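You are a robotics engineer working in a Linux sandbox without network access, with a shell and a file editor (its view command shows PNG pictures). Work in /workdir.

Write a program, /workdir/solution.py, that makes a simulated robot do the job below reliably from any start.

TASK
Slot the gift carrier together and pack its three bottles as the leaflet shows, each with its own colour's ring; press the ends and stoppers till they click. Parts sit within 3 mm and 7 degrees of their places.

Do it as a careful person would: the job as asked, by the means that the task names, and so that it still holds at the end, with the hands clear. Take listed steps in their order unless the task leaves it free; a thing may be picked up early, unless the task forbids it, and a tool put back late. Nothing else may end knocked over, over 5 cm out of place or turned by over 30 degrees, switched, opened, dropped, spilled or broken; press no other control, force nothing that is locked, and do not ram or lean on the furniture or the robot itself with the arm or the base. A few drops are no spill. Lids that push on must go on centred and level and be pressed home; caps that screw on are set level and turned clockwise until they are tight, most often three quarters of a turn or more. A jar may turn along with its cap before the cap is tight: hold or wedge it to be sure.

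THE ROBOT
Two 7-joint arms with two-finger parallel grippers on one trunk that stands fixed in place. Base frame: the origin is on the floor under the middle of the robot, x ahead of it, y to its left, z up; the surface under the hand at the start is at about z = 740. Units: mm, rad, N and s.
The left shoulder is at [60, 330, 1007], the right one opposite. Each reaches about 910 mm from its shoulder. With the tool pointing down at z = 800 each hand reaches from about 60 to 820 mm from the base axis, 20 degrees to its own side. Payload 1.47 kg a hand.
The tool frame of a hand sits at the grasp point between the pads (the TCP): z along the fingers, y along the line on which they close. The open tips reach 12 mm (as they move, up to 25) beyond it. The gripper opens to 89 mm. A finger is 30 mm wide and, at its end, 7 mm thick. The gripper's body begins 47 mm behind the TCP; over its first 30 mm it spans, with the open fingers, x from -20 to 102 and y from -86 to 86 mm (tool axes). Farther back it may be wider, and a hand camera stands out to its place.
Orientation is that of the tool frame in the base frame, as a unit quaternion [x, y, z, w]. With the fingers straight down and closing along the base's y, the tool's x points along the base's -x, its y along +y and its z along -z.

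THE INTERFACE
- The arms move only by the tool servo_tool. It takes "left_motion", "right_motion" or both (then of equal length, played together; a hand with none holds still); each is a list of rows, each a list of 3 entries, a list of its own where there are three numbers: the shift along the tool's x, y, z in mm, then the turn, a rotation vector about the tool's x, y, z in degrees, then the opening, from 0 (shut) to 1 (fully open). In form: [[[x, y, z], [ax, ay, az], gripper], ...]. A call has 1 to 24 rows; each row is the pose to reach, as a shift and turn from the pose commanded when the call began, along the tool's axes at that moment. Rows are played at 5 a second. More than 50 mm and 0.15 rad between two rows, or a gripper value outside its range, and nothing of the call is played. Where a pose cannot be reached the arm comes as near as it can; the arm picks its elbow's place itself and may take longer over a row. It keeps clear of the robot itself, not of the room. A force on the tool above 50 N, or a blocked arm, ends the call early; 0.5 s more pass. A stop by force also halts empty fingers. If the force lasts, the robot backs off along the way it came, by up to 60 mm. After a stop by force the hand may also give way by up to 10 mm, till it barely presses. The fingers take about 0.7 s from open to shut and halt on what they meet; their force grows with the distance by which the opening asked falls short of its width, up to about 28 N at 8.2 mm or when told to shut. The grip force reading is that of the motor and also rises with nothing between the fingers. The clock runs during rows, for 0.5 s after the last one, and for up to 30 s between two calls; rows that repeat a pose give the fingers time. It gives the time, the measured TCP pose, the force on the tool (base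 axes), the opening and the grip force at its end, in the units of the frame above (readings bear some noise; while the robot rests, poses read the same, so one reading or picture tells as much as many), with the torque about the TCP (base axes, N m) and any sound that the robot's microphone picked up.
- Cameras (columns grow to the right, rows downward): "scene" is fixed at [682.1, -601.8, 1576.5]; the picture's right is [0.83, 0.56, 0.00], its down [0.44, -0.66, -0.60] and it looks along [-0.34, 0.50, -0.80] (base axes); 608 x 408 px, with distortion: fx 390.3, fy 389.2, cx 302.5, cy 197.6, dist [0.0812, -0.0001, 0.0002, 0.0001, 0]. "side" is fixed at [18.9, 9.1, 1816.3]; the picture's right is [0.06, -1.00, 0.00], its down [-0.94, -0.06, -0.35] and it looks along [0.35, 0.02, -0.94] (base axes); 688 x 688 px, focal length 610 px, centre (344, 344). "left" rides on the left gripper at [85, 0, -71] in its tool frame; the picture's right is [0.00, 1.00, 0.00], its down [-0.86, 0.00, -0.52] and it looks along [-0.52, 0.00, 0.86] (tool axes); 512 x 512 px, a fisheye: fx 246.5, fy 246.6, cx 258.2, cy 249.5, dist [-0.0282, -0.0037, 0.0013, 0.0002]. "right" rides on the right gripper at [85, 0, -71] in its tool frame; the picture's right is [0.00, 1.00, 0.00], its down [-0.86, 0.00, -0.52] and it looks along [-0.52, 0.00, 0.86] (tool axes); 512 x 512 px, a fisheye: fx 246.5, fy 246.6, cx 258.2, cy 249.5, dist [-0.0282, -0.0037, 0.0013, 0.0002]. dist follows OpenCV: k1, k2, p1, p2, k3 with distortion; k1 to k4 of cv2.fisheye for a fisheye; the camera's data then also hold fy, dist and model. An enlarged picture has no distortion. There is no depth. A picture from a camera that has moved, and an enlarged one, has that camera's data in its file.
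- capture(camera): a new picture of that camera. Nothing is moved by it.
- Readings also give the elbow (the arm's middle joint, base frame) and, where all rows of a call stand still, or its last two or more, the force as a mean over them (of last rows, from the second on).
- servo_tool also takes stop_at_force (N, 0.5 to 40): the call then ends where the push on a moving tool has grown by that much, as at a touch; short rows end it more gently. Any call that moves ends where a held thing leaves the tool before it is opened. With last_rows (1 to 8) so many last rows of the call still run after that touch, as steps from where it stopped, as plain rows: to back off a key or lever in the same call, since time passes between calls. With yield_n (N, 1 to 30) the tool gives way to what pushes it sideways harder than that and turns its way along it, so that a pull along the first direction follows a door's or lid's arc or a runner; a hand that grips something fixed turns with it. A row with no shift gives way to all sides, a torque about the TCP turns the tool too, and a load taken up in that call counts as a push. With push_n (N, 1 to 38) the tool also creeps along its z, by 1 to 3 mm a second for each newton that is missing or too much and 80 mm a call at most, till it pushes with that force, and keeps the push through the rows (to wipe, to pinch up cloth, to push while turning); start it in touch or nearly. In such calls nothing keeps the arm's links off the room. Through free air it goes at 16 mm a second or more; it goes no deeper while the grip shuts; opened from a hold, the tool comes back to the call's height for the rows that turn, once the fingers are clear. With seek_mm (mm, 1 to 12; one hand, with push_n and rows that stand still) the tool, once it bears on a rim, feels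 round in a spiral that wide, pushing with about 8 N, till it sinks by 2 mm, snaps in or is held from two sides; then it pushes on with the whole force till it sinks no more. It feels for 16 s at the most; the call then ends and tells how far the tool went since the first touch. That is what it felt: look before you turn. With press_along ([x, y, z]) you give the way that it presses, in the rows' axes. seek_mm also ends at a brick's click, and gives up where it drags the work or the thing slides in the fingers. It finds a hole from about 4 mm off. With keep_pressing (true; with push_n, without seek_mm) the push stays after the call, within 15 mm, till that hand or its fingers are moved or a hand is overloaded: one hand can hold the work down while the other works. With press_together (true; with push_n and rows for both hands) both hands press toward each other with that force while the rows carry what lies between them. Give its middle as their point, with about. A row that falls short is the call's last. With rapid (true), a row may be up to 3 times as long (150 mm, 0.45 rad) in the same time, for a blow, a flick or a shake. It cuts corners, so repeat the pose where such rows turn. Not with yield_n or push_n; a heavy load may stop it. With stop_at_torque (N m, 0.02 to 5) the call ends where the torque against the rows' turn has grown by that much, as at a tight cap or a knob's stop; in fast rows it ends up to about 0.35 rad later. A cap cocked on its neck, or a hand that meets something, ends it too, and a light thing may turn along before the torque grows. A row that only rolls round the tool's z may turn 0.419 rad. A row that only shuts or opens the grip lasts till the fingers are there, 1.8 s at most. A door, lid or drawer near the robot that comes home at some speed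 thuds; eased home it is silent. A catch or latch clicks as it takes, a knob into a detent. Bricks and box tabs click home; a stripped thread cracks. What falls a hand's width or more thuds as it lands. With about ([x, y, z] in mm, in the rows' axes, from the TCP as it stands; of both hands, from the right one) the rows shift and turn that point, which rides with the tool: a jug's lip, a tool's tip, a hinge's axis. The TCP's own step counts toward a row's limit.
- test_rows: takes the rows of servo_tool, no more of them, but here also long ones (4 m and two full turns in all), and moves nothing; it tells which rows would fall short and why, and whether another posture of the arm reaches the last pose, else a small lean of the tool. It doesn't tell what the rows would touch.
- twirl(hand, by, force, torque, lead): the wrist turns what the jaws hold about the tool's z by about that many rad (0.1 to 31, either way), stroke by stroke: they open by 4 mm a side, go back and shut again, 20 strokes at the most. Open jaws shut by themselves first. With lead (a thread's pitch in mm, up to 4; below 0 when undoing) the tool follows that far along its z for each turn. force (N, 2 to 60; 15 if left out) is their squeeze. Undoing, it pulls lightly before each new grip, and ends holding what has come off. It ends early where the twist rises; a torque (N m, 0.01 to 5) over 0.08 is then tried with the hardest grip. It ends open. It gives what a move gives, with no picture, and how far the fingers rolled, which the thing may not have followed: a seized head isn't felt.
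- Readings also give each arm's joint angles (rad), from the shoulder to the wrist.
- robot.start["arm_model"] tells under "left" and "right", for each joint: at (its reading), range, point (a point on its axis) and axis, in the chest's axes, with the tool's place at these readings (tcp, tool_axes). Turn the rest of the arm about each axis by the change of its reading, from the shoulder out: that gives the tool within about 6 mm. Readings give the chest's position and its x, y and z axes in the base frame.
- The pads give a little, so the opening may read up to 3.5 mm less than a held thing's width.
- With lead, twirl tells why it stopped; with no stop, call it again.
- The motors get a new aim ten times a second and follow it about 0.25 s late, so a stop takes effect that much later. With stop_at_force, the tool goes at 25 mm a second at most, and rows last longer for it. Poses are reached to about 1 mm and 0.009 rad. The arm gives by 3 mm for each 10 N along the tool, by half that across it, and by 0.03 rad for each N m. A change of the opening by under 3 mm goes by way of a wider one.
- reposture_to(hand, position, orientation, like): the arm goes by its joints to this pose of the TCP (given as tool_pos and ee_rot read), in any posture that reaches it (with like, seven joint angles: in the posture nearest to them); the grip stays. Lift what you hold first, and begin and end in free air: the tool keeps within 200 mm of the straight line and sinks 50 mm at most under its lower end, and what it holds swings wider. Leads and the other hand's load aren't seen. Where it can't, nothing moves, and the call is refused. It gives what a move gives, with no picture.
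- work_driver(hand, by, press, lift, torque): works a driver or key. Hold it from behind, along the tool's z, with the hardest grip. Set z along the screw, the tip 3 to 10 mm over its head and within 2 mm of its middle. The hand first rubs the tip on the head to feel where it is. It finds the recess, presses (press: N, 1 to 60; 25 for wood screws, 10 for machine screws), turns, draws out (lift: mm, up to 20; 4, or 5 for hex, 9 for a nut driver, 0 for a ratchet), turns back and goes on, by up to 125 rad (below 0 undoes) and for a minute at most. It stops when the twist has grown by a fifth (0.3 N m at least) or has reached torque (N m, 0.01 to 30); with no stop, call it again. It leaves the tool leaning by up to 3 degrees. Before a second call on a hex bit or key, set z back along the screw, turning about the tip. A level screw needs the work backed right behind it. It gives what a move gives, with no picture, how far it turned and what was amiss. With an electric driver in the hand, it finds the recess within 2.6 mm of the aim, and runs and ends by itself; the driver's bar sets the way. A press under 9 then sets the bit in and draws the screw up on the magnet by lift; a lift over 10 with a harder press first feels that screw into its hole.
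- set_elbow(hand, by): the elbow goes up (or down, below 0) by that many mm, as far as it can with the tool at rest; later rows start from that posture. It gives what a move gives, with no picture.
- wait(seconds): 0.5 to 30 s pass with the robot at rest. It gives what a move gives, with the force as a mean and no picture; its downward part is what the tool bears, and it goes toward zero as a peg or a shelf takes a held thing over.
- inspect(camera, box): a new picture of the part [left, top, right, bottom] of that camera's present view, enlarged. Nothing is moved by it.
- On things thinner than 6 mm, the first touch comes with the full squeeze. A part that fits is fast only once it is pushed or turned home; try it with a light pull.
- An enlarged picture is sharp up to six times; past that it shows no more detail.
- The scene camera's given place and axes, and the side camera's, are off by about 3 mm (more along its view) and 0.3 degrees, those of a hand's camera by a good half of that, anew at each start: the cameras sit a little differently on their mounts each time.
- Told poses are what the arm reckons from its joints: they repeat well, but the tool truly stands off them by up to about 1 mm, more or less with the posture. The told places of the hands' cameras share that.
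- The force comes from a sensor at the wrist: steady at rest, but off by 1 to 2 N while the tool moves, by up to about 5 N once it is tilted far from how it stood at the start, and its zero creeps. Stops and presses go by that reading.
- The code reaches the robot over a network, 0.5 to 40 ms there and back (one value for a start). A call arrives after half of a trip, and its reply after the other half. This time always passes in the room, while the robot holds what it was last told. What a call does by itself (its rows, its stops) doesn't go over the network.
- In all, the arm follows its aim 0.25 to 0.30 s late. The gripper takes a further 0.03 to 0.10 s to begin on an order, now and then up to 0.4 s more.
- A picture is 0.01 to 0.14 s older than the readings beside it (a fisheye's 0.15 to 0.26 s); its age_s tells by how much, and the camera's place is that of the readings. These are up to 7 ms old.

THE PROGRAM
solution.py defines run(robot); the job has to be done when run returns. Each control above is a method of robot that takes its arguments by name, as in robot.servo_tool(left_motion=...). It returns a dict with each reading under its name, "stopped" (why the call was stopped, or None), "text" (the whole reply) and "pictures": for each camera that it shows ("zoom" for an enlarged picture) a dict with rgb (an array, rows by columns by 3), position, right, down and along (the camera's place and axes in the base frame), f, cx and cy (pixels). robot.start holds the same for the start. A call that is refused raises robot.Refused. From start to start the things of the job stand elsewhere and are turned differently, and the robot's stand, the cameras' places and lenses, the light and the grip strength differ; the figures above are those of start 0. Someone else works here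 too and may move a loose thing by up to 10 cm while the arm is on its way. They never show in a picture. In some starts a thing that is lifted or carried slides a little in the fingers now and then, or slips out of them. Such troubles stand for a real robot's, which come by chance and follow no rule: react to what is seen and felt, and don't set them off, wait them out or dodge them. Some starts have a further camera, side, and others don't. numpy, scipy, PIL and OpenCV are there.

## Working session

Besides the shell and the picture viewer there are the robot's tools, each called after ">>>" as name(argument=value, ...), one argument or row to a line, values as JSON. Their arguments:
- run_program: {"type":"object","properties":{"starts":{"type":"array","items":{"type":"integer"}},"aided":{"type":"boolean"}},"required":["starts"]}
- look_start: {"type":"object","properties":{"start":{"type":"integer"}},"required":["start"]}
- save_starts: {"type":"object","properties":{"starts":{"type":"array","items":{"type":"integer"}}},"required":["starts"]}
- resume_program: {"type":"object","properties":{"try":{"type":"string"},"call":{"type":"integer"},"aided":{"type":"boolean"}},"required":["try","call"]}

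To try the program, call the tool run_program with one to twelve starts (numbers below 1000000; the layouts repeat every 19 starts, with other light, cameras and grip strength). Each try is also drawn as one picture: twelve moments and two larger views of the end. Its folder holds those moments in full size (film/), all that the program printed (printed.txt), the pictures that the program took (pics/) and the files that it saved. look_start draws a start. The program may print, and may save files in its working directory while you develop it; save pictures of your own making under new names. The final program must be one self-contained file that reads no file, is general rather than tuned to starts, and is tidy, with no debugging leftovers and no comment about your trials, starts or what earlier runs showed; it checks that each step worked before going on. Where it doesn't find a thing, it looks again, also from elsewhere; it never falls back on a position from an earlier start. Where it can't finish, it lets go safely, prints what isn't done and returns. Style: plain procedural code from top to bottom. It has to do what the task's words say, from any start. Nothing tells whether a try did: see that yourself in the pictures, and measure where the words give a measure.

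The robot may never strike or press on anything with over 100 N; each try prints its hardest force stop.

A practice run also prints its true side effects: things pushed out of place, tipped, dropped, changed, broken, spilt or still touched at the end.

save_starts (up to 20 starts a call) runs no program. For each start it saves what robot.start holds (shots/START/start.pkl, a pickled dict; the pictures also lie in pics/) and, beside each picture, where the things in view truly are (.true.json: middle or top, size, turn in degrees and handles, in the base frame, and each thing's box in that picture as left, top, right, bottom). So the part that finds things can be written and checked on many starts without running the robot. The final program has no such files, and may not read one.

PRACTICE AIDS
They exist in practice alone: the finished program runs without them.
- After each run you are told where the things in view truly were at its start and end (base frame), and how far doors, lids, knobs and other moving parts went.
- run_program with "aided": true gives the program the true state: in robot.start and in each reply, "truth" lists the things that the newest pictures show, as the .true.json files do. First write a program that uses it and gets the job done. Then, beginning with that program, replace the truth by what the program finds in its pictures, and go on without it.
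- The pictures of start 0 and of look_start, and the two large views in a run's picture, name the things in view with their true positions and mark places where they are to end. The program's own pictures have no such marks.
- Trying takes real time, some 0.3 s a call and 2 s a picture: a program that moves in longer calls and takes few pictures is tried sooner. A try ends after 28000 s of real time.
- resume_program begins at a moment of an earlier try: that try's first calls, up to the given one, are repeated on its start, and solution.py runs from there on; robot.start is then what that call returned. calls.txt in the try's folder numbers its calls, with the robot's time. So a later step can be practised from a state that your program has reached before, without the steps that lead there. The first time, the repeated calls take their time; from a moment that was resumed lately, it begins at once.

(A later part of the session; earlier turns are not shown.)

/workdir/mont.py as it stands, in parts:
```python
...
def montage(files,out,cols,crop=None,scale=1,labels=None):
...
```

```bash
cd /workdir && ls && cat dev/base.py && cat tt.py mont.py dev/vt.py dev/k1.py
```

```text
dev
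mont.py
pics
runs
shots
solution.py
start0
tt.py
v
import numpy as np, cv2, time, pickle
from scipy.spatial.transform import Rotation as Rot
ST={}; CMD={}; CAM={}
SH={'left':np.array([60,330.]),'right':np.array([60,-330.])}
def upd(r):
    for k,v in r.items():
        if k not in('pictures',): ST[k]=v
    return r
def pose(h): return np.array(ST[h+'_tool_pos'],float), Rot.from_quat(ST[h+'_ee_rot']).as_matrix()
DOWN=np.diag([-1.,1,-1])
def Rz(d): return Rot.from_euler('z',d,degrees=True).as_matrix()
def Ry(d): return Rot.from_euler('y',d,degrees=True).as_matrix()
def Rx(d): return Rot.from_euler('x',d,degrees=True).as_matrix()
def down(psi): return Rz(psi-180)@DOWN
def wrap(a): return (a+180)%360-180
G={'left':1.,'right':1.}
def init(robot):
    upd(robot.start)
    for h in G:
        CMD[h]=pose(h); G[h]=min(1,ST[h+'_grip_width']/88.8)
        if h in robot.start['pictures']:
            c=robot.start['pictures'][h]; CAM[h]=c
    if not CAM:
        for h in G: CAM[h]=robot.capture(camera=h)['pictures'][h]
def split(R):
    z=R[:,2]; ax=np.cross([0,0,-1.],z); s=np.linalg.norm(ax)
    tv=ax/s*np.arctan2(s,-z[2]) if s>1e-9 else np.zeros(3)
    Q=Rot.from_rotvec(tv).as_matrix().T@R
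    return tv,np.degrees(np.arctan2(Q[1,0],Q[0,0]))
def head(h,p): d=np.array(p[:2])-SH[h]; return np.degrees(np.arctan2(d[1],d[0]))
def go(robot,h,p,R,g=None,step=45,hold=1,**kw):
    if g is not None: G[h]=g
    p=np.array(p,float)
    p0,R0=CMD[h]; t0,y0=split(R0); t1,y1=split(R)
    j=np.degrees(ST[h+'_joint angles'][6])*(1 if h=='left' else -1)
    rel0=j+wrap(y0-head(h,p0)-j); y0=head(h,p0)+rel0
    y1=head(h,p)+wrap(y1-head(h,p))
    if abs(wrap(y1-y0))<25: y1=y0+wrap(y1-y0)
    n=max(1,int(np.ceil(max(np.linalg.norm(p-p0)/step,(np.linalg.norm(t1-t0)+abs(np.radians(y1-y0)))/0.14))))
    P=[(p0+(p-p0)*s,Rot.from_rotvec(t0+(t1-t0)*s).as_matrix()@down(y0+(y1-y0)*s)) for s in np.arange(1,n+1)/n]
    P+=[P[-1]]*hold
    for i in range(0,len(P),20):
        p0,R0=CMD[h]
        rows=[[list(R0.T@(q-p0)),list(Rot.from_matrix(R0.T@Q).as_rotvec(degrees=True)),G[h]] for q,Q in P[i:i+20]]
        r=upd(robot.servo_tool(**{h+'_motion':rows},**kw))
        CMD[h]=P[i:i+20][-1]
        e=np.linalg.norm(pose(h)[0]-CMD[h][0])
        if r['stopped'] or e>3:
            print('STOP',h,r['stopped'],round(e,1),[l for l in r['text'].split('\n') if not l.startswith(('left_','right_','chest','clock'))]); CMD[h]=pose(h); break
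    return r
def grip(robot,h,g): return go(robot,h,*CMD[h],g=g,hold=3)
def proj(c,P):
    P=np.atleast_2d(P)-np.array(c['position'])
    x,y,z=P@np.array(c['right']),P@np.array(c['down']),P@np.array(c['along'])
    if c.get('model')=='fisheye':
        r=np.hypot(x,y)+1e-9; t=np.arctan2(r,z); k=c['dist']
        s=t*(1+k[0]*t**2+k[1]*t**4+k[2]*t**6+k[3]*t**8)/r
        return np.c_[c['f']*x*s+c['cx'],c['fy']*y*s+c['cy']]
    x=x/z;y=y/z
    if c.get('model')=='radial':
        k=c['dist'];r2=x*x+y*y;s=1+k[0]*r2+k[1]*r2**2+k[4]*r2**3
        x,y=x*s+2*k[2]*x*y+k[3]*(r2+2*x*x),y*s+k[2]*(r2+2*y*y)+2*k[3]*x*y
    return np.c_[c['f']*x+c['cx'],c.get('fy',c['f'])*y+c['cy']]
CM=np.array([[0,1,0],[-.8561,0,-.5168],[-.5168,0,.8561]]).T
def camnow(h):
    p,R=pose(h); c=dict(CAM[h]); A=R@CM
    c.update(position=p+R@[85,0,-71.3],right=A[:,0],down=A[:,1],along=A[:,2]); return c
def zoom(robot,h,P,rad):
    c=camnow(h); P=np.array(P,float)
    u=proj(c,P)[0]; s=max(20,c['f']*rad/np.linalg.norm(P-c['position']))
    b=[int(np.clip(v,0,512)) for v in (u[0]-s,u[1]-s,u[0]+s,u[1]+s)]
    return robot.inspect(camera=h,box=b)['pictures']['zoom']
def things(robot,name): return sorted([t for t in robot.start['truth'] if name in t['name']],key=lambda t:t['centre'][1])
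def st(h): return f"{h} pos {ST[h+'_tool_pos']} rot {ST[h+'_ee_rot']} F {ST[h+'_force']} T {ST[h+'_torque']} w {ST[h+'_grip_width']} gf {ST[h+'_grip_force']} j {ST[h+'_joint angles']} "+str([l for l in ST['text'].split('\n') if not l.startswith(('left_','right_','chest','left joints','right joints'))])
import json,glob,pickle
def truth(i):
    T={}
    for f in glob.glob(f'shots/{i}/pics/*.true.json'):
        for t in json.load(open(f))['things']:
            T[(t['name'],tuple(t.get('centre',t.get('top'))))]=t
    return [T[k] for k in sorted(T)]
if __name__=='__main__':
  for i in range(19):
    s=pickle.load(open(f'shots/{i}/start.pkl','rb'))
    print('---',i,s['left_tool_pos'],s['left_ee_rot'],s['right_tool_pos'],s['right_ee_rot'],s['chest position'],list(s['pictures']))
    o=[]
    for t in truth(i):
        n=t['name'].replace('carrier ','').replace('handle ','').replace('gift ','').replace('neck ','')
        o.append(f"{n} {[int(x) for x in t['centre']]} {t['yaw']:.0f}"+(f" t{t['tilt']}" if t['tilt'] else ''))
    print('; '.join(o))
import sys,numpy as np
from PIL import Image, ImageDraw
def montage(files,out,cols,crop=None,scale=1,labels=None):
    ims=[]
    for i,f in enumerate(files):
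        im=Image.open(f).convert('RGB') if isinstance(f,str) else Image.fromarray(f)
        if crop: im=im.crop(crop)
        if scale!=1: im=im.resize((int(im.width*scale),int(im.height*scale)),Image.LANCZOS)
        ImageDraw.Draw(im).text((3,3),str(labels[i]) if labels else (f[-30:] if isinstance(f,str) else str(i)),fill=(255,255,0))
        ims.append(im)
    w=max(i.width for i in ims);h=max(i.height for i in ims)
    rows=(len(ims)+cols-1)//cols
    M=Image.new('RGB',(w*cols,h*rows))
    for i,im in enumerate(ims): M.paste(im,((i%cols)*w,(i//cols)*h))
    M.save(out)
import json,glob,numpy as np,cv2,sys
sys.path.insert(0,'/workdir'); sys.path.insert(0,'/workdir/dev')
from base import proj
from mont import montage
def load(f):
    c=json.load(open(f.replace('.png','.json'))); c['rgb']=cv2.imread(f)[:,:,::-1].copy(); return c
def rect(c,o,u,v,ur,vr,res,grid=10):
    a=np.arange(ur[0],ur[1],res); b=np.arange(vr[1],vr[0],-res)
    A,B=np.meshgrid(a,b); P=np.array(o)+A[...,None]*np.array(u)+B[...,None]*np.array(v)
    q=proj(c,P.reshape(-1,3)).reshape(*A.shape,2).astype(np.float32)
    im=cv2.remap(c['rgb'],q[...,0],q[...,1],cv2.INTER_CUBIC)
    if grid:
        g=im.copy()
        for x in np.arange(np.ceil(ur[0]/grid)*grid,ur[1],grid):
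            i=int(round((x-ur[0])/res)); cv2.line(g,(i,0),(i,im.shape[0]),(0,255,255),1); cv2.putText(im,f'{x:.0f}',(i+1,im.shape[0]-4),0,.4,(255,0,0),1)
        for y in np.arange(np.ceil(vr[0]/grid)*grid,vr[1],grid):
            i=int(round((vr[1]-y)/res)); cv2.line(g,(0,i),(im.shape[1],i),(0,255,255),1); cv2.putText(im,f'{y:.0f}',(1,i-2),0,.4,(255,0,0),1)
        im=cv2.addWeighted(im,.7,g,.3,0)
    return im
import sys; sys.path.insert(0,'/workdir/dev')
from vt import *
import pickle
from scipy.spatial.transform import Rotation as Rot
def fk(m,q):
    R=np.eye(3);t=np.zeros(3);P=[];A=[]
    for i in range(7):
        p=np.array(m['point'][i]);a=np.array(m['axis'][i]);a=a/np.linalg.norm(a)
        P.append(R@p+t);A.append(R@a)
        Q=Rot.from_rotvec(a*(q[i]-m['at'][i])).as_matrix()
        t=t+R@(p-Q@p);R=R@Q
    return np.array(P)+[0,0,1007],np.array(A),R@m['tcp']+t+[0,0,1007],R@np.array(m['tool_axes']).T
if __name__=='__main__':
  s=pickle.load(open('shots/0/start.pkl','rb'))
  for h in ('left','right'):
    P,A,t,R=fk(s['arm_model'][h],np.zeros(7)); print(np.round(P,1),np.round(A,2),t.round(1),R.round(2))
  P,A,t,R=fk(s['arm_model']['left'],[0.4,-0.901,-0.182,2.485,-0.281,1.126,-0.304]);print(P.round(),A[3],t)
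  ims=[]
  for i in (0,1,15):
    s=pickle.load(open(f'shots/{i}/start.pkl','rb')); c=s['pictures']['side']; im=c['rgb'].copy()
    for h in ('left','right'):
        P,A,t,R=fk(s['arm_model'][h],s[h+'_joint angles'])
        u=proj(c,np.r_[P,[t]]).astype(np.int32); cv2.polylines(im,[u],False,(255,0,0),1)
        for p in (P[3],P[4],(P[3]+P[4])/2):
            for k in range(-150,151,50):
                v=proj(c,p+A[3]*k)[0].astype(int); cv2.circle(im,tuple(v.tolist()),3,(0,0,255) if k>0 else (0,160,0),-1)
    ims.append(im)
  montage(ims,'v/a.png',3,scale=.9)
```

View /workdir/start0/pics/000_side.png

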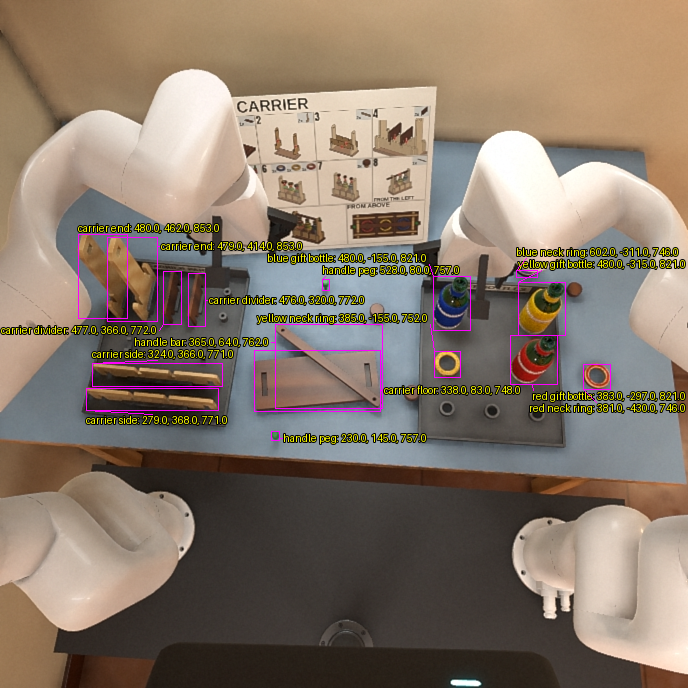

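```bash
cd /workdir && python3 tt.py | cut -c1-700; ls v | head -80; ls runs; ls runs/008_start29 runs/008_start29/pics | head -120
```

```text
--- 0 [425.0, 182.6, 1083.0] [0.0, 1.0, 0.0, 0.0] [439.9, -143.4, 1003.3] [-0.001, 1.0, 0.0, 0.0] [-0.0, 0.0, 1006.7] ['scene', 'right', 'left', 'side']
blue bottle [480, -155, 821] -90; blue ring [602, -311, 746] 39; divider [476, 320, 772] -92; divider [477, 366, 772] -92; end [479, 414, 853] -92; end [480, 462, 853] -92; floor [338, 83, 748] -81; side [279, 368, 771] -92; side [324, 366, 771] -92; bar [365, 64, 762] 56; peg [230, 145, 757] 160; peg [528, 80, 757] 109; red bottle [383, -297, 821] -130; red ring [381, -430, 746] -171; yellow bottle [480, -315, 821] -90; yellow ring [385, -155, 752] -90
--- 1 [444.7, 272.0, 1053.3] [0.0, 1.0, 0.0, 0.0] [447.3, -116.9, 1047.9] [0.0, 1.0, 0.0, 0.0] [0.1, -0.1, 1007.0] ['scene', 'right', 'left', 'side']
blue bottle [613, -114, 821] -180; blue ring [597, -386, 746] -40; divider [625, 353, 772] -90; divider [625, 399, 772] -90; end [625, 447, 853] -90; end [625, 495, 853] -90; floor [548, 107, 748] -86; side [427, 395, 771] -90; side [472, 395, 771] -90; bar [504, 174, 762] -18; peg [381, 391, 757] -133; peg [748, 341, 757] 79; red bottle [669, 0, 815] -24; red ring [528, -182, 752] -149; yellow bottle [624, -233, 821] 68; yellow ring [507, -84, 752] -179
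--- 2 [425.8, 181.0, 1075.2] [-0.001, 1.0, 0.0, 0.0] [404.0, -225.8, 1029.3] [0.0, 1.0, 0.0, 0.001] [-0.0, -0.0, 1006.9] ['scene', 'right', 'left', 'side']
blue bottle [639, 49, 815] 71; blue ring [619, -200, 752] -80; divider [625, 253, 772] -90; divider [625, 299, 772] -90; end [625, 347, 853] -90; end [625, 395, 853] -90; floor [530, 31, 748] -89; side [427, 295, 771] -90; side [472, 295, 771] -90; bar [431, 19, 746] 78; peg [363, 325, 757] 59; peg [374, 236, 757] -75; red bottle [757, -314, 815] -55; red ring [493, -376, 752] 29; yellow bottle [625, -286, 821] -32; yellow ring [646, -376, 752] -131
--- 3 [346.6, 609.9, 1002.4] [0.0, 1.0, 0.0, 0.0] [443.6, -131.2, 1013.5] [-0.001, 1.0, 0.0, 0.0] [0.1, 0.3, 1007.0] ['scene', 'right', 'left', 'side']
blue bottle [696, 82, 815] -89; blue ring [595, -209, 752] -84; divider [677, 322, 772] -92; divider [678, 368, 772] -92; end [679, 416, 853] -92; end [681, 464, 853] -92; floor [590, 76, 748] -92; side [480, 369, 771] -92; side [525, 368, 771] -92; bar [575, 164, 762] -100; peg [484, 164, 757] -7; peg [869, 332, 757] -171; red bottle [808, -212, 815] 94; red ring [500, -278, 752] -53; yellow bottle [706, 4, 815] -21; yellow ring [725, 168, 746] 27
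--- 4 [482.1, 229.2, 1001.3] [0.0, 1.0, 0.0, 0.001] [448.1, -113.4, 1053.8] [-0.001, 1.0, 0.001, 0.001] [0.1, -0.2, 1007.0] ['scene', 'right', 'left', 'side']
blue bottle [412, -210, 821] 180; blue ring [581, -45, 746] 105; divider [525, 303, 772] -90; divider [525, 349, 772] -90; end [525, 397, 853] -90; end [525, 445, 853] -90; floor [438, 67, 748] -91; side [327, 345, 771] -90; side [372, 345, 771] -90; bar [372, 191, 746] -179; peg [273, 451, 757] 22; peg [338, 152, 757] -95; red bottle [323, 80, 815] -57; red ring [303, -2, 746] 8; yellow bottle [513, -221, 821] 164; yellow ring [340, -434, 746] -27
--- 5 [443.3, 133.9, 1060.7] [0.0, 1.0, 0.0, 0.001] [484.4, -340.9, 989.7] [-0.001, 1.0, 0.0, 0.0] [0.0, 0.2, 1007.0] ['scene', 'right', 'left', 'side']
blue bottle [504, -205, 821] -45; blue ring [752, -242, 746] -58; divider [625, 253, 772] -90; divider [625, 299, 772] -90; end [625, 347, 853] -90; end [625, 395, 853] -90; floor [492, 0, 748] 117; side [427, 295, 771] -90; side [472, 295, 771] -90; bar [527, 295, 762] -90; peg [368, 184, 757] 3; peg [620, 13, 757] 136; red bottle [617, -280, 821] -89; red ring [489, -369, 752] 144; yellow bottle [618, -360, 821] -89; yellow ring [648, -93, 746] 129
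--- 6 [388.4, 47.9, 1063.4] [0.0, 1.0, 0.001, 0.0] [460.9, -322.0, 1004.3] [0.0, 1.0, 0.0, 0.0] [-0.0, -0.1, 1006.8] ['scene', 'right', 'left', 'side']
blue bottle [680, -305, 821] -90; blue ring [463, -203, 746] 62; divider [675, 153, 772] -90; divider [675, 199, 772] -90; end [675, 247, 853] -90; end [675, 295, 853] -90; floor [595, -95, 748] -90; side [477, 195, 771] -90; side [522, 195, 771] -90; bar [516, -52, 746] 73; peg [440, -83, 757] 124; peg [717, -129, 757] -73; red bottle [571, -328, 821] -98; red ring [559, -564, 746] 75; yellow bottle [680, -465, 821] -90; yellow ring [706, -213, 746] 150
--- 7 [276.3, 528.0, 1088.5] [0.0, 1.0, 0.0, 0.0] [511.9, -759.0, 989.8] [0.0, 1.0, 0.0, 0.001] [-0.0, -0.1, 1006.9] ['scene', 'right', 'left', 'side']
blue bottle [664, -245, 821] 42; blue ring [467, -108, 746] 121; divider [663, 250, 772] -97; divider [669, 296, 772] -97; end [675, 343, 853] -97; end [681, 391, 853] -97; floor [627, 15, 748] -90; side [472, 317, 771] -97; side [517, 311, 771] -97; bar [608, 77, 762] -3; peg [601, -127, 757] -133; peg [718, 5, 757] -23; red bottle [518, -14, 815] 116; red ring [566, -462, 746] -105; yellow bottle [680, -365, 821] -90; yellow ring [728, -444, 746] 179
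--- 8 [372.4, 121.4, 1075.9] [-0.001, 1.0, 0.0, 0.0] [422.5, -250.6, 1091.3] [-0.001, 1.0, 0.0, 0.001] [0.1, -0.1, 1007.0] ['scene', 'right', 'left', 'side']
blue bottle [580, -155, 821] -90; blue ring [436, -225, 752] -130; divider [573, 265, 772] -93; divider [576, 311, 772] -93; end [578, 359, 853] -93; end [581, 407, 853] -93; floor [537, 32, 748] -173; side [378, 318, 771] -93; side [423, 315, 771] -93; bar [334, 369, 748] -92 t90; peg [491, 295, 763] 47; peg [591, 124, 757] 113; red bottle [716, -341, 815] 32; red ring [465, -431, 746] -97; yellow bottle [600, -313, 821] -113; yellow ring [566, -229, 752] -19
--- 9 [446.7, 121.7, 981.3] [-0.001, 1.0, 0.0, 0.0] [377.8, -268.0, 1091.1] [0.001, 1.0, -0.001, 0.001] [-0.1, 0.2, 1006.9] ['scene', 'right', 'left', 'side']
blue bottle [530, -255, 821] -90; blue ring [658, -351, 746] -101; divider [525, 203, 772] -90; divider [525, 249, 772] -90; end [525, 297, 853] -90; end [525, 345, 853] -90; floor [392, -123, 748] -175; side [327, 245, 771] -90; side [372, 245, 771] -90; bar [580, 413, 746] -21; peg [564, -44, 757] 159; peg [569, -6, 757] -91; red bottle [530, -335, 821] -90; red ring [426, -491, 746] 144; yellow bottle [530, -415, 821] -90; yellow ring [461, -359, 752] 77
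--- 10 [478.9, 236.4, 995.5] [-0.001, 1.0, 0.001, 0.001] [424.7, -184.1, 1042.0] [0.0, 1.0, 0.0, 0.001] [-0.0, 0.1, 1006.9] ['scene', 'right', 'left', 'side']
blue bottle [520, -36, 815] 102; blue ring [331, -269, 752] -12; divider [515, 350, 772] -89; divider [516, 304, 772] -89; end [513, 446, 853] -89; end [514, 398, 853] -89; floor [413, 69, 748] -177; side [317, 341, 771] -89; side [362, 342, 771] -89; bar [267, 71, 746] -92; peg [253, 350, 757] 28; peg [646, 466, 757] -58; red bottle [539, -227, 821] 73; red ring [445, -237, 752] -96; yellow bottle [530, -315, 821] -90; yellow ring [359, -52, 746] 73
--- 11 [414.8, 205.2, 1086.2] [0.0, 1.0, 0.0, 0.0] [448.4, -115.3, 1023.4] [0.0, 1.0, 0.0, 0.0] [0.0, -0.1, 1007.2] ['scene', 'right', 'left', 'side']
blue bottle [319, -32, 815] -166; blue ring [341, -434, 746] 93; divider [518, 299, 772] -92; divider [520, 345, 772] -92; end [522, 393, 853] -92; end [523, 441, 853] -92; floor [444, 64, 748] -90; side [322, 348, 771] -92; side [367, 347, 771] -92; bar [422, 344, 762] -92; peg [307, 60, 757] 31; peg [707, 307, 757] 105; red bottle [451, -152, 821] 58; red ring [433, -449, 746] 68; yellow bottle [530, -315, 821] -90; yellow ring [572, 109, 746] -116
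--- 12 [463.0, 6.6, 1031.8] [-0.001, 1.0, 0.0, 0.0] [393.6, -360.6, 1075.9] [-0.001, 1.0, 0.0, 0.0] [-0.2, 0.1, 1007.0] ['scene', 'right', 'left', 'side']
blue bottle [580, -305, 821] -90; blue ring [508, -367, 752] 90; divider [571, 220, 772] -83; divider [577, 175, 772] -83; end [559, 316, 853] -83; end [565, 268, 853] -83; floor [410, -111, 748] 139; side [375, 191, 771] -83; side [420, 197, 771] -83; bar [423, -4, 746] 166; peg [490, 105, 763] -81; peg [520, 135, 763] -52; red bottle [580, -385, 821] -90; red ring [425, -587, 746] 118; yellow bottle [580, -465, 821] -90; yellow ring [757, -473, 746] -32
--- 13 [530.6, 197.9, 981.1] [0.0, 1.0, 0.0, 0.0] [419.2, -196.9, 1078.3] [0.0, 1.0, 0.0, 0.001] [-0.1, -0.0, 1007.2] ['scene', 'right', 'left', 'side']
blue bottle [530, -205, 821] -90; blue ring [475, -306, 752] -172; divider [525, 253, 772] -90; divider [525, 299, 772] -90; end [525, 347, 853] -90; end [525, 395, 853] -90; floor [384, 53, 748] 33; side [327, 295, 771] -90; side [372, 295, 771] -90; bar [448, 438, 746] -179; peg [422, 340, 763] 22; peg [624, 364, 757] -21; red bottle [435, -99, 815] -66; red ring [667, -362, 746] 53; yellow bottle [569, -493, 815] 37; yellow ring [572, -19, 746] 54
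--- 14 [374.1, 115.0, 1065.6] [0.0, 1.0, 0.0, 0.0] [419.5, -195.8, 1064.0] [0.0, 1.0, 0.0, 0.0] [-0.2, -0.1, 1007.2] ['scene', 'right', 'left', 'side']
blue bottle [599, -254, 821] -32; blue ring [383, -65, 746] -150; divider [612, 274, 772] -87; divider [614, 228, 772] -87; end [607, 370, 853] -87; end [610, 322, 853] -87; floor [533, 41, 748] 6; side [414, 260, 771] -87; side [459, 262, 771] -87; bar [514, 265, 762] -87; peg [443, -62, 757] -29; peg [808, 203, 757] 16; red bottle [630, -335, 821] -90; red ring [497, -513, 746] -134; yellow bottle [536, -103, 815] -43; yellow ring [412, -140, 746] -86
--- 15 [411.7, 211.4, 1054.9] [-0.001, 1.0, 0.0, 0.0] [437.5, -151.9, 1024.3] [0.001, 1.0, 0.001, 0.0] [-0.0, 0.0, 1007.0] ['scene', 'right', 'left', 'side']
blue bottle [286, 1, 815] -126; blue ring [580, -360, 746] -102; divider [494, 370, 772] -89; divider [495, 324, 772] -89; end [493, 418, 853] -89; end [493, 466, 853] -89; floor [389, 138, 748] -176; side [296, 363, 771] -89; side [341, 364, 771] -89; bar [396, 365, 762] -89; peg [362, 34, 757] -155; peg [467, -28, 757] -95; red bottle [530, -185, 821] -90; red ring [472, 20, 746] 92; yellow bottle [530, -265, 821] -90; yellow ring [343, -140, 752] -117
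--- 16 [431.2, 168.5, 1060.7] [-0.001, 1.0, 0.0, 0.0] [434.0, -160.7, 1072.5] [0.0, 1.0, 0.0, 0.001] [-0.0, 0.1, 1006.9] ['scene', 'right', 'left', 'side']
blue bottle [711, -260, 815] 146; blue ring [596, -62, 746] -178; divider [572, 339, 772] -89; divider [573, 293, 772] -89; end [571, 435, 853] -89; end [572, 387, 853] -89; floor [420, 53, 748] 92; side [374, 333, 771] -89; side [419, 333, 771] -89; bar [501, 207, 757] -92; peg [351, 318, 763] 168; peg [614, 487, 757] 48; red bottle [580, -235, 821] -90; red ring [478, -390, 746] 79; yellow bottle [558, -315, 821] -123; yellow ring [455, -186, 752] -122
--- 17 [438.3, 149.0, 1062.1] [-0.001, 1.0, 0.0, 0.0] [440.4, -141.2, 997.2] [0.0, 1.0, 0.0, 0.0] [0.0, 0.1, 1007.0] ['scene', 'right', 'left', 'side']
blue bottle [575, 139, 815] -5; blue ring [555, -336, 752] 165; divider [625, 303, 772] -90; divider [625, 349, 772] -90; end [625, 397, 853] -90; end [625, 445, 853] -90; floor [565, 8, 748] 5; side [427, 345, 771] -90; side [472, 345, 771] -90; bar [527, 488, 746] -180; peg [671, 141, 757] -51; peg [699, 99, 757] 115; red bottle [537, -258, 821] 13; red ring [422, -416, 746] 69; yellow bottle [630, -315, 821] -90; yellow ring [519, -167, 752] -123
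--- 18 [405.2, 223.8, 1091.0] [0.0, 1.0, -0.001, 0.0] [451.2, -105.6, 1004.7] [0.001, 1.0, 0.001, 0.001] [-0.0, -0.0, 1006.9] ['scene', 'right', 'left', 'side']
blue bottle [680, -105, 821] -90; blue ring [650, -26, 746] 116; divider [675, 353, 772] -93; divider [678, 399, 772] -93; end [680, 447, 853] -93; end [682, 495, 853] -93; floor [538, 81, 748] -83; side [480, 405, 771] -93; side [525, 403, 771] -93; bar [561, 105, 762] -90; peg [427, 112, 757] -61; peg [698, 190, 757] 103; red bottle [680, -185, 821] -90; red ring [799, -207, 746] 64; yellow bottle [680, -265, 821] -90; yellow ring [588, -391, 746] -173
a.png
b.png
002_start1
003_start1
004_start0
005_start0
006_start0
007_start19
007_start20
007_start21
007_start22
007_start23
007_start24
007_start25
007_start26
007_start27
007_start28
008_start29
008_start30
008_start31
008_start32
008_start33
008_start34
008_start35
008_start36
008_start37
009_start4
runs/008_start29:
calls.txt
film
film.png
log.txt
pics
printed.txt
solution.py

runs/008_start29/pics:
000_left.json
000_left.png
000_right.json
000_right.png
000_scene.json
000_scene.png
000_side.json
000_side.png
010_left.json
010_left.png
011_zoom.json
011_zoom.png
013_left.json
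013_left.png
014_zoom.json
014_zoom.png
017_left.json
017_left.png
018_zoom.json
018_zoom.png
020_left.json
020_left.png
021_zoom.json
021_zoom.png
027_right.json
027_right.png
028_zoom.json
028_zoom.png
030_right.json
030_right.png
031_zoom.json
031_zoom.png
034_right.json
034_right.png
035_zoom.json
035_zoom.png
037_right.json
037_right.png
038_zoom.json
038_zoom.png
040_scene.json
040_scene.png
045_zoom.json
045_zoom.png
047_zoom.json
047_zoom.png
050_zoom.json
050_zoom.png
052_zoom.json
052_zoom.png
053_zoom.json
053_zoom.png
056_zoom.json
056_zoom.png
102_zoom.json
102_zoom.png
104_zoom.json
104_zoom.png
107_zoom.json
107_zoom.png
109_zoom.json
109_zoom.png
110_zoom.json
110_zoom.png
112_zoom.json
112_zoom.png
```

```bash
cd /workdir && python3 -c "
from mont import montage
d='runs/008_start29/pics/'
montage([d+f for f in ['010_left.png','013_left.png','017_left.png','020_left.png','027_right.png','030_right.png','034_right.png','037_right.png']],'v/a.png',4,scale=.9)
montage([d+f for f in ['011_zoom.png','014_zoom.png','018_zoom.png','021_zoom.png','028_zoom.png','031_zoom.png','035_zoom.png','038_zoom.png']],'v/b.png',4,scale=.9)
"; cat runs/008_start29/solution.py | tail -40
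```

```text
    return robot.inspect(camera=h,box=b)['pictures']['zoom']
def things(robot,name): return sorted([t for t in robot.start['truth'] if name in t['name']],key=lambda t:t['centre'][1])
def st(h): return f"{h} pos {ST[h+'_tool_pos']} rot {ST[h+'_ee_rot']} F {ST[h+'_force']} T {ST[h+'_torque']} w {ST[h+'_grip_width']} gf {ST[h+'_grip_force']} j {ST[h+'_joint angles']} "+str([l for l in ST['text'].split('\n') if not l.startswith(('left_','right_','chest','left joints','right joints'))])
LOG=open('log.txt','w')
def log(*a): print(*a,file=LOG,flush=True)
def run(robot):
    init(robot); t=time.time()
    RS=Ry(-31.1)@down(0)
    for h,s in (('left',1),('right',-1)):
        p,R=CMD[h]; go(robot,h,[p[0],p[1],1110],R,hold=0)
        go(robot,h,[380,s*400,1110],R,hold=0)
    for h,s in (('left',1),('right',-1)):
        go(robot,h,[380,s*400,1110],down(0),hold=0)
        for x,y in ((400,380),(660,380),(660,120),(400,120)):
            go(robot,h,np.array([x,s*y,1210])-RS@[85,0,-71],RS)
            robot.capture(camera=h)
            robot.inspect(camera=h,box=[116,110,396,390])
        go(robot,h,[380,s*400,1110],RS,hold=0)
    robot.capture(camera='scene')
    f=np.array(things(robot,'floor')[0]['centre'])
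    for h,s in (('left',1),('right',-1)):
        d=f[:2]-SH[h]; q=SH[h]+d*min(1,600/np.linalg.norm(d)); a=head(h,q)
        go(robot,h,[*q,1090],down(a-135))
        for k in (-135,-45,45,135):
            go(robot,h,[*q,1020],down(a+k)); log(st(h))
            zoom(robot,h,f,135)
        robot.inspect(camera=h,box=[130,250,386,420])
        grip(robot,h,.3);log(st(h))
        robot.inspect(camera=h,box=[190,255,326,391])
        if h=='left':
            go(robot,h,[*q,1020],down(a))
            for ax in range(3):
                o=[]
                for d in (0,.3,.6,.9,1.2,.9,.6,.3,0,-.3,-.6):
                    e=np.zeros(3);e[ax]=d
                    go(robot,h,np.array([*q,1020])+e,down(a),hold=0); o.append(np.round(pose(h)[0]-[*q,1020],1).tolist())
                log(ax,o)
        go(robot,h,[*q,1090],down(a),g=1)
        go(robot,h,[380,s*400,1110],RS,hold=0)
    log(time.time()-t)
```

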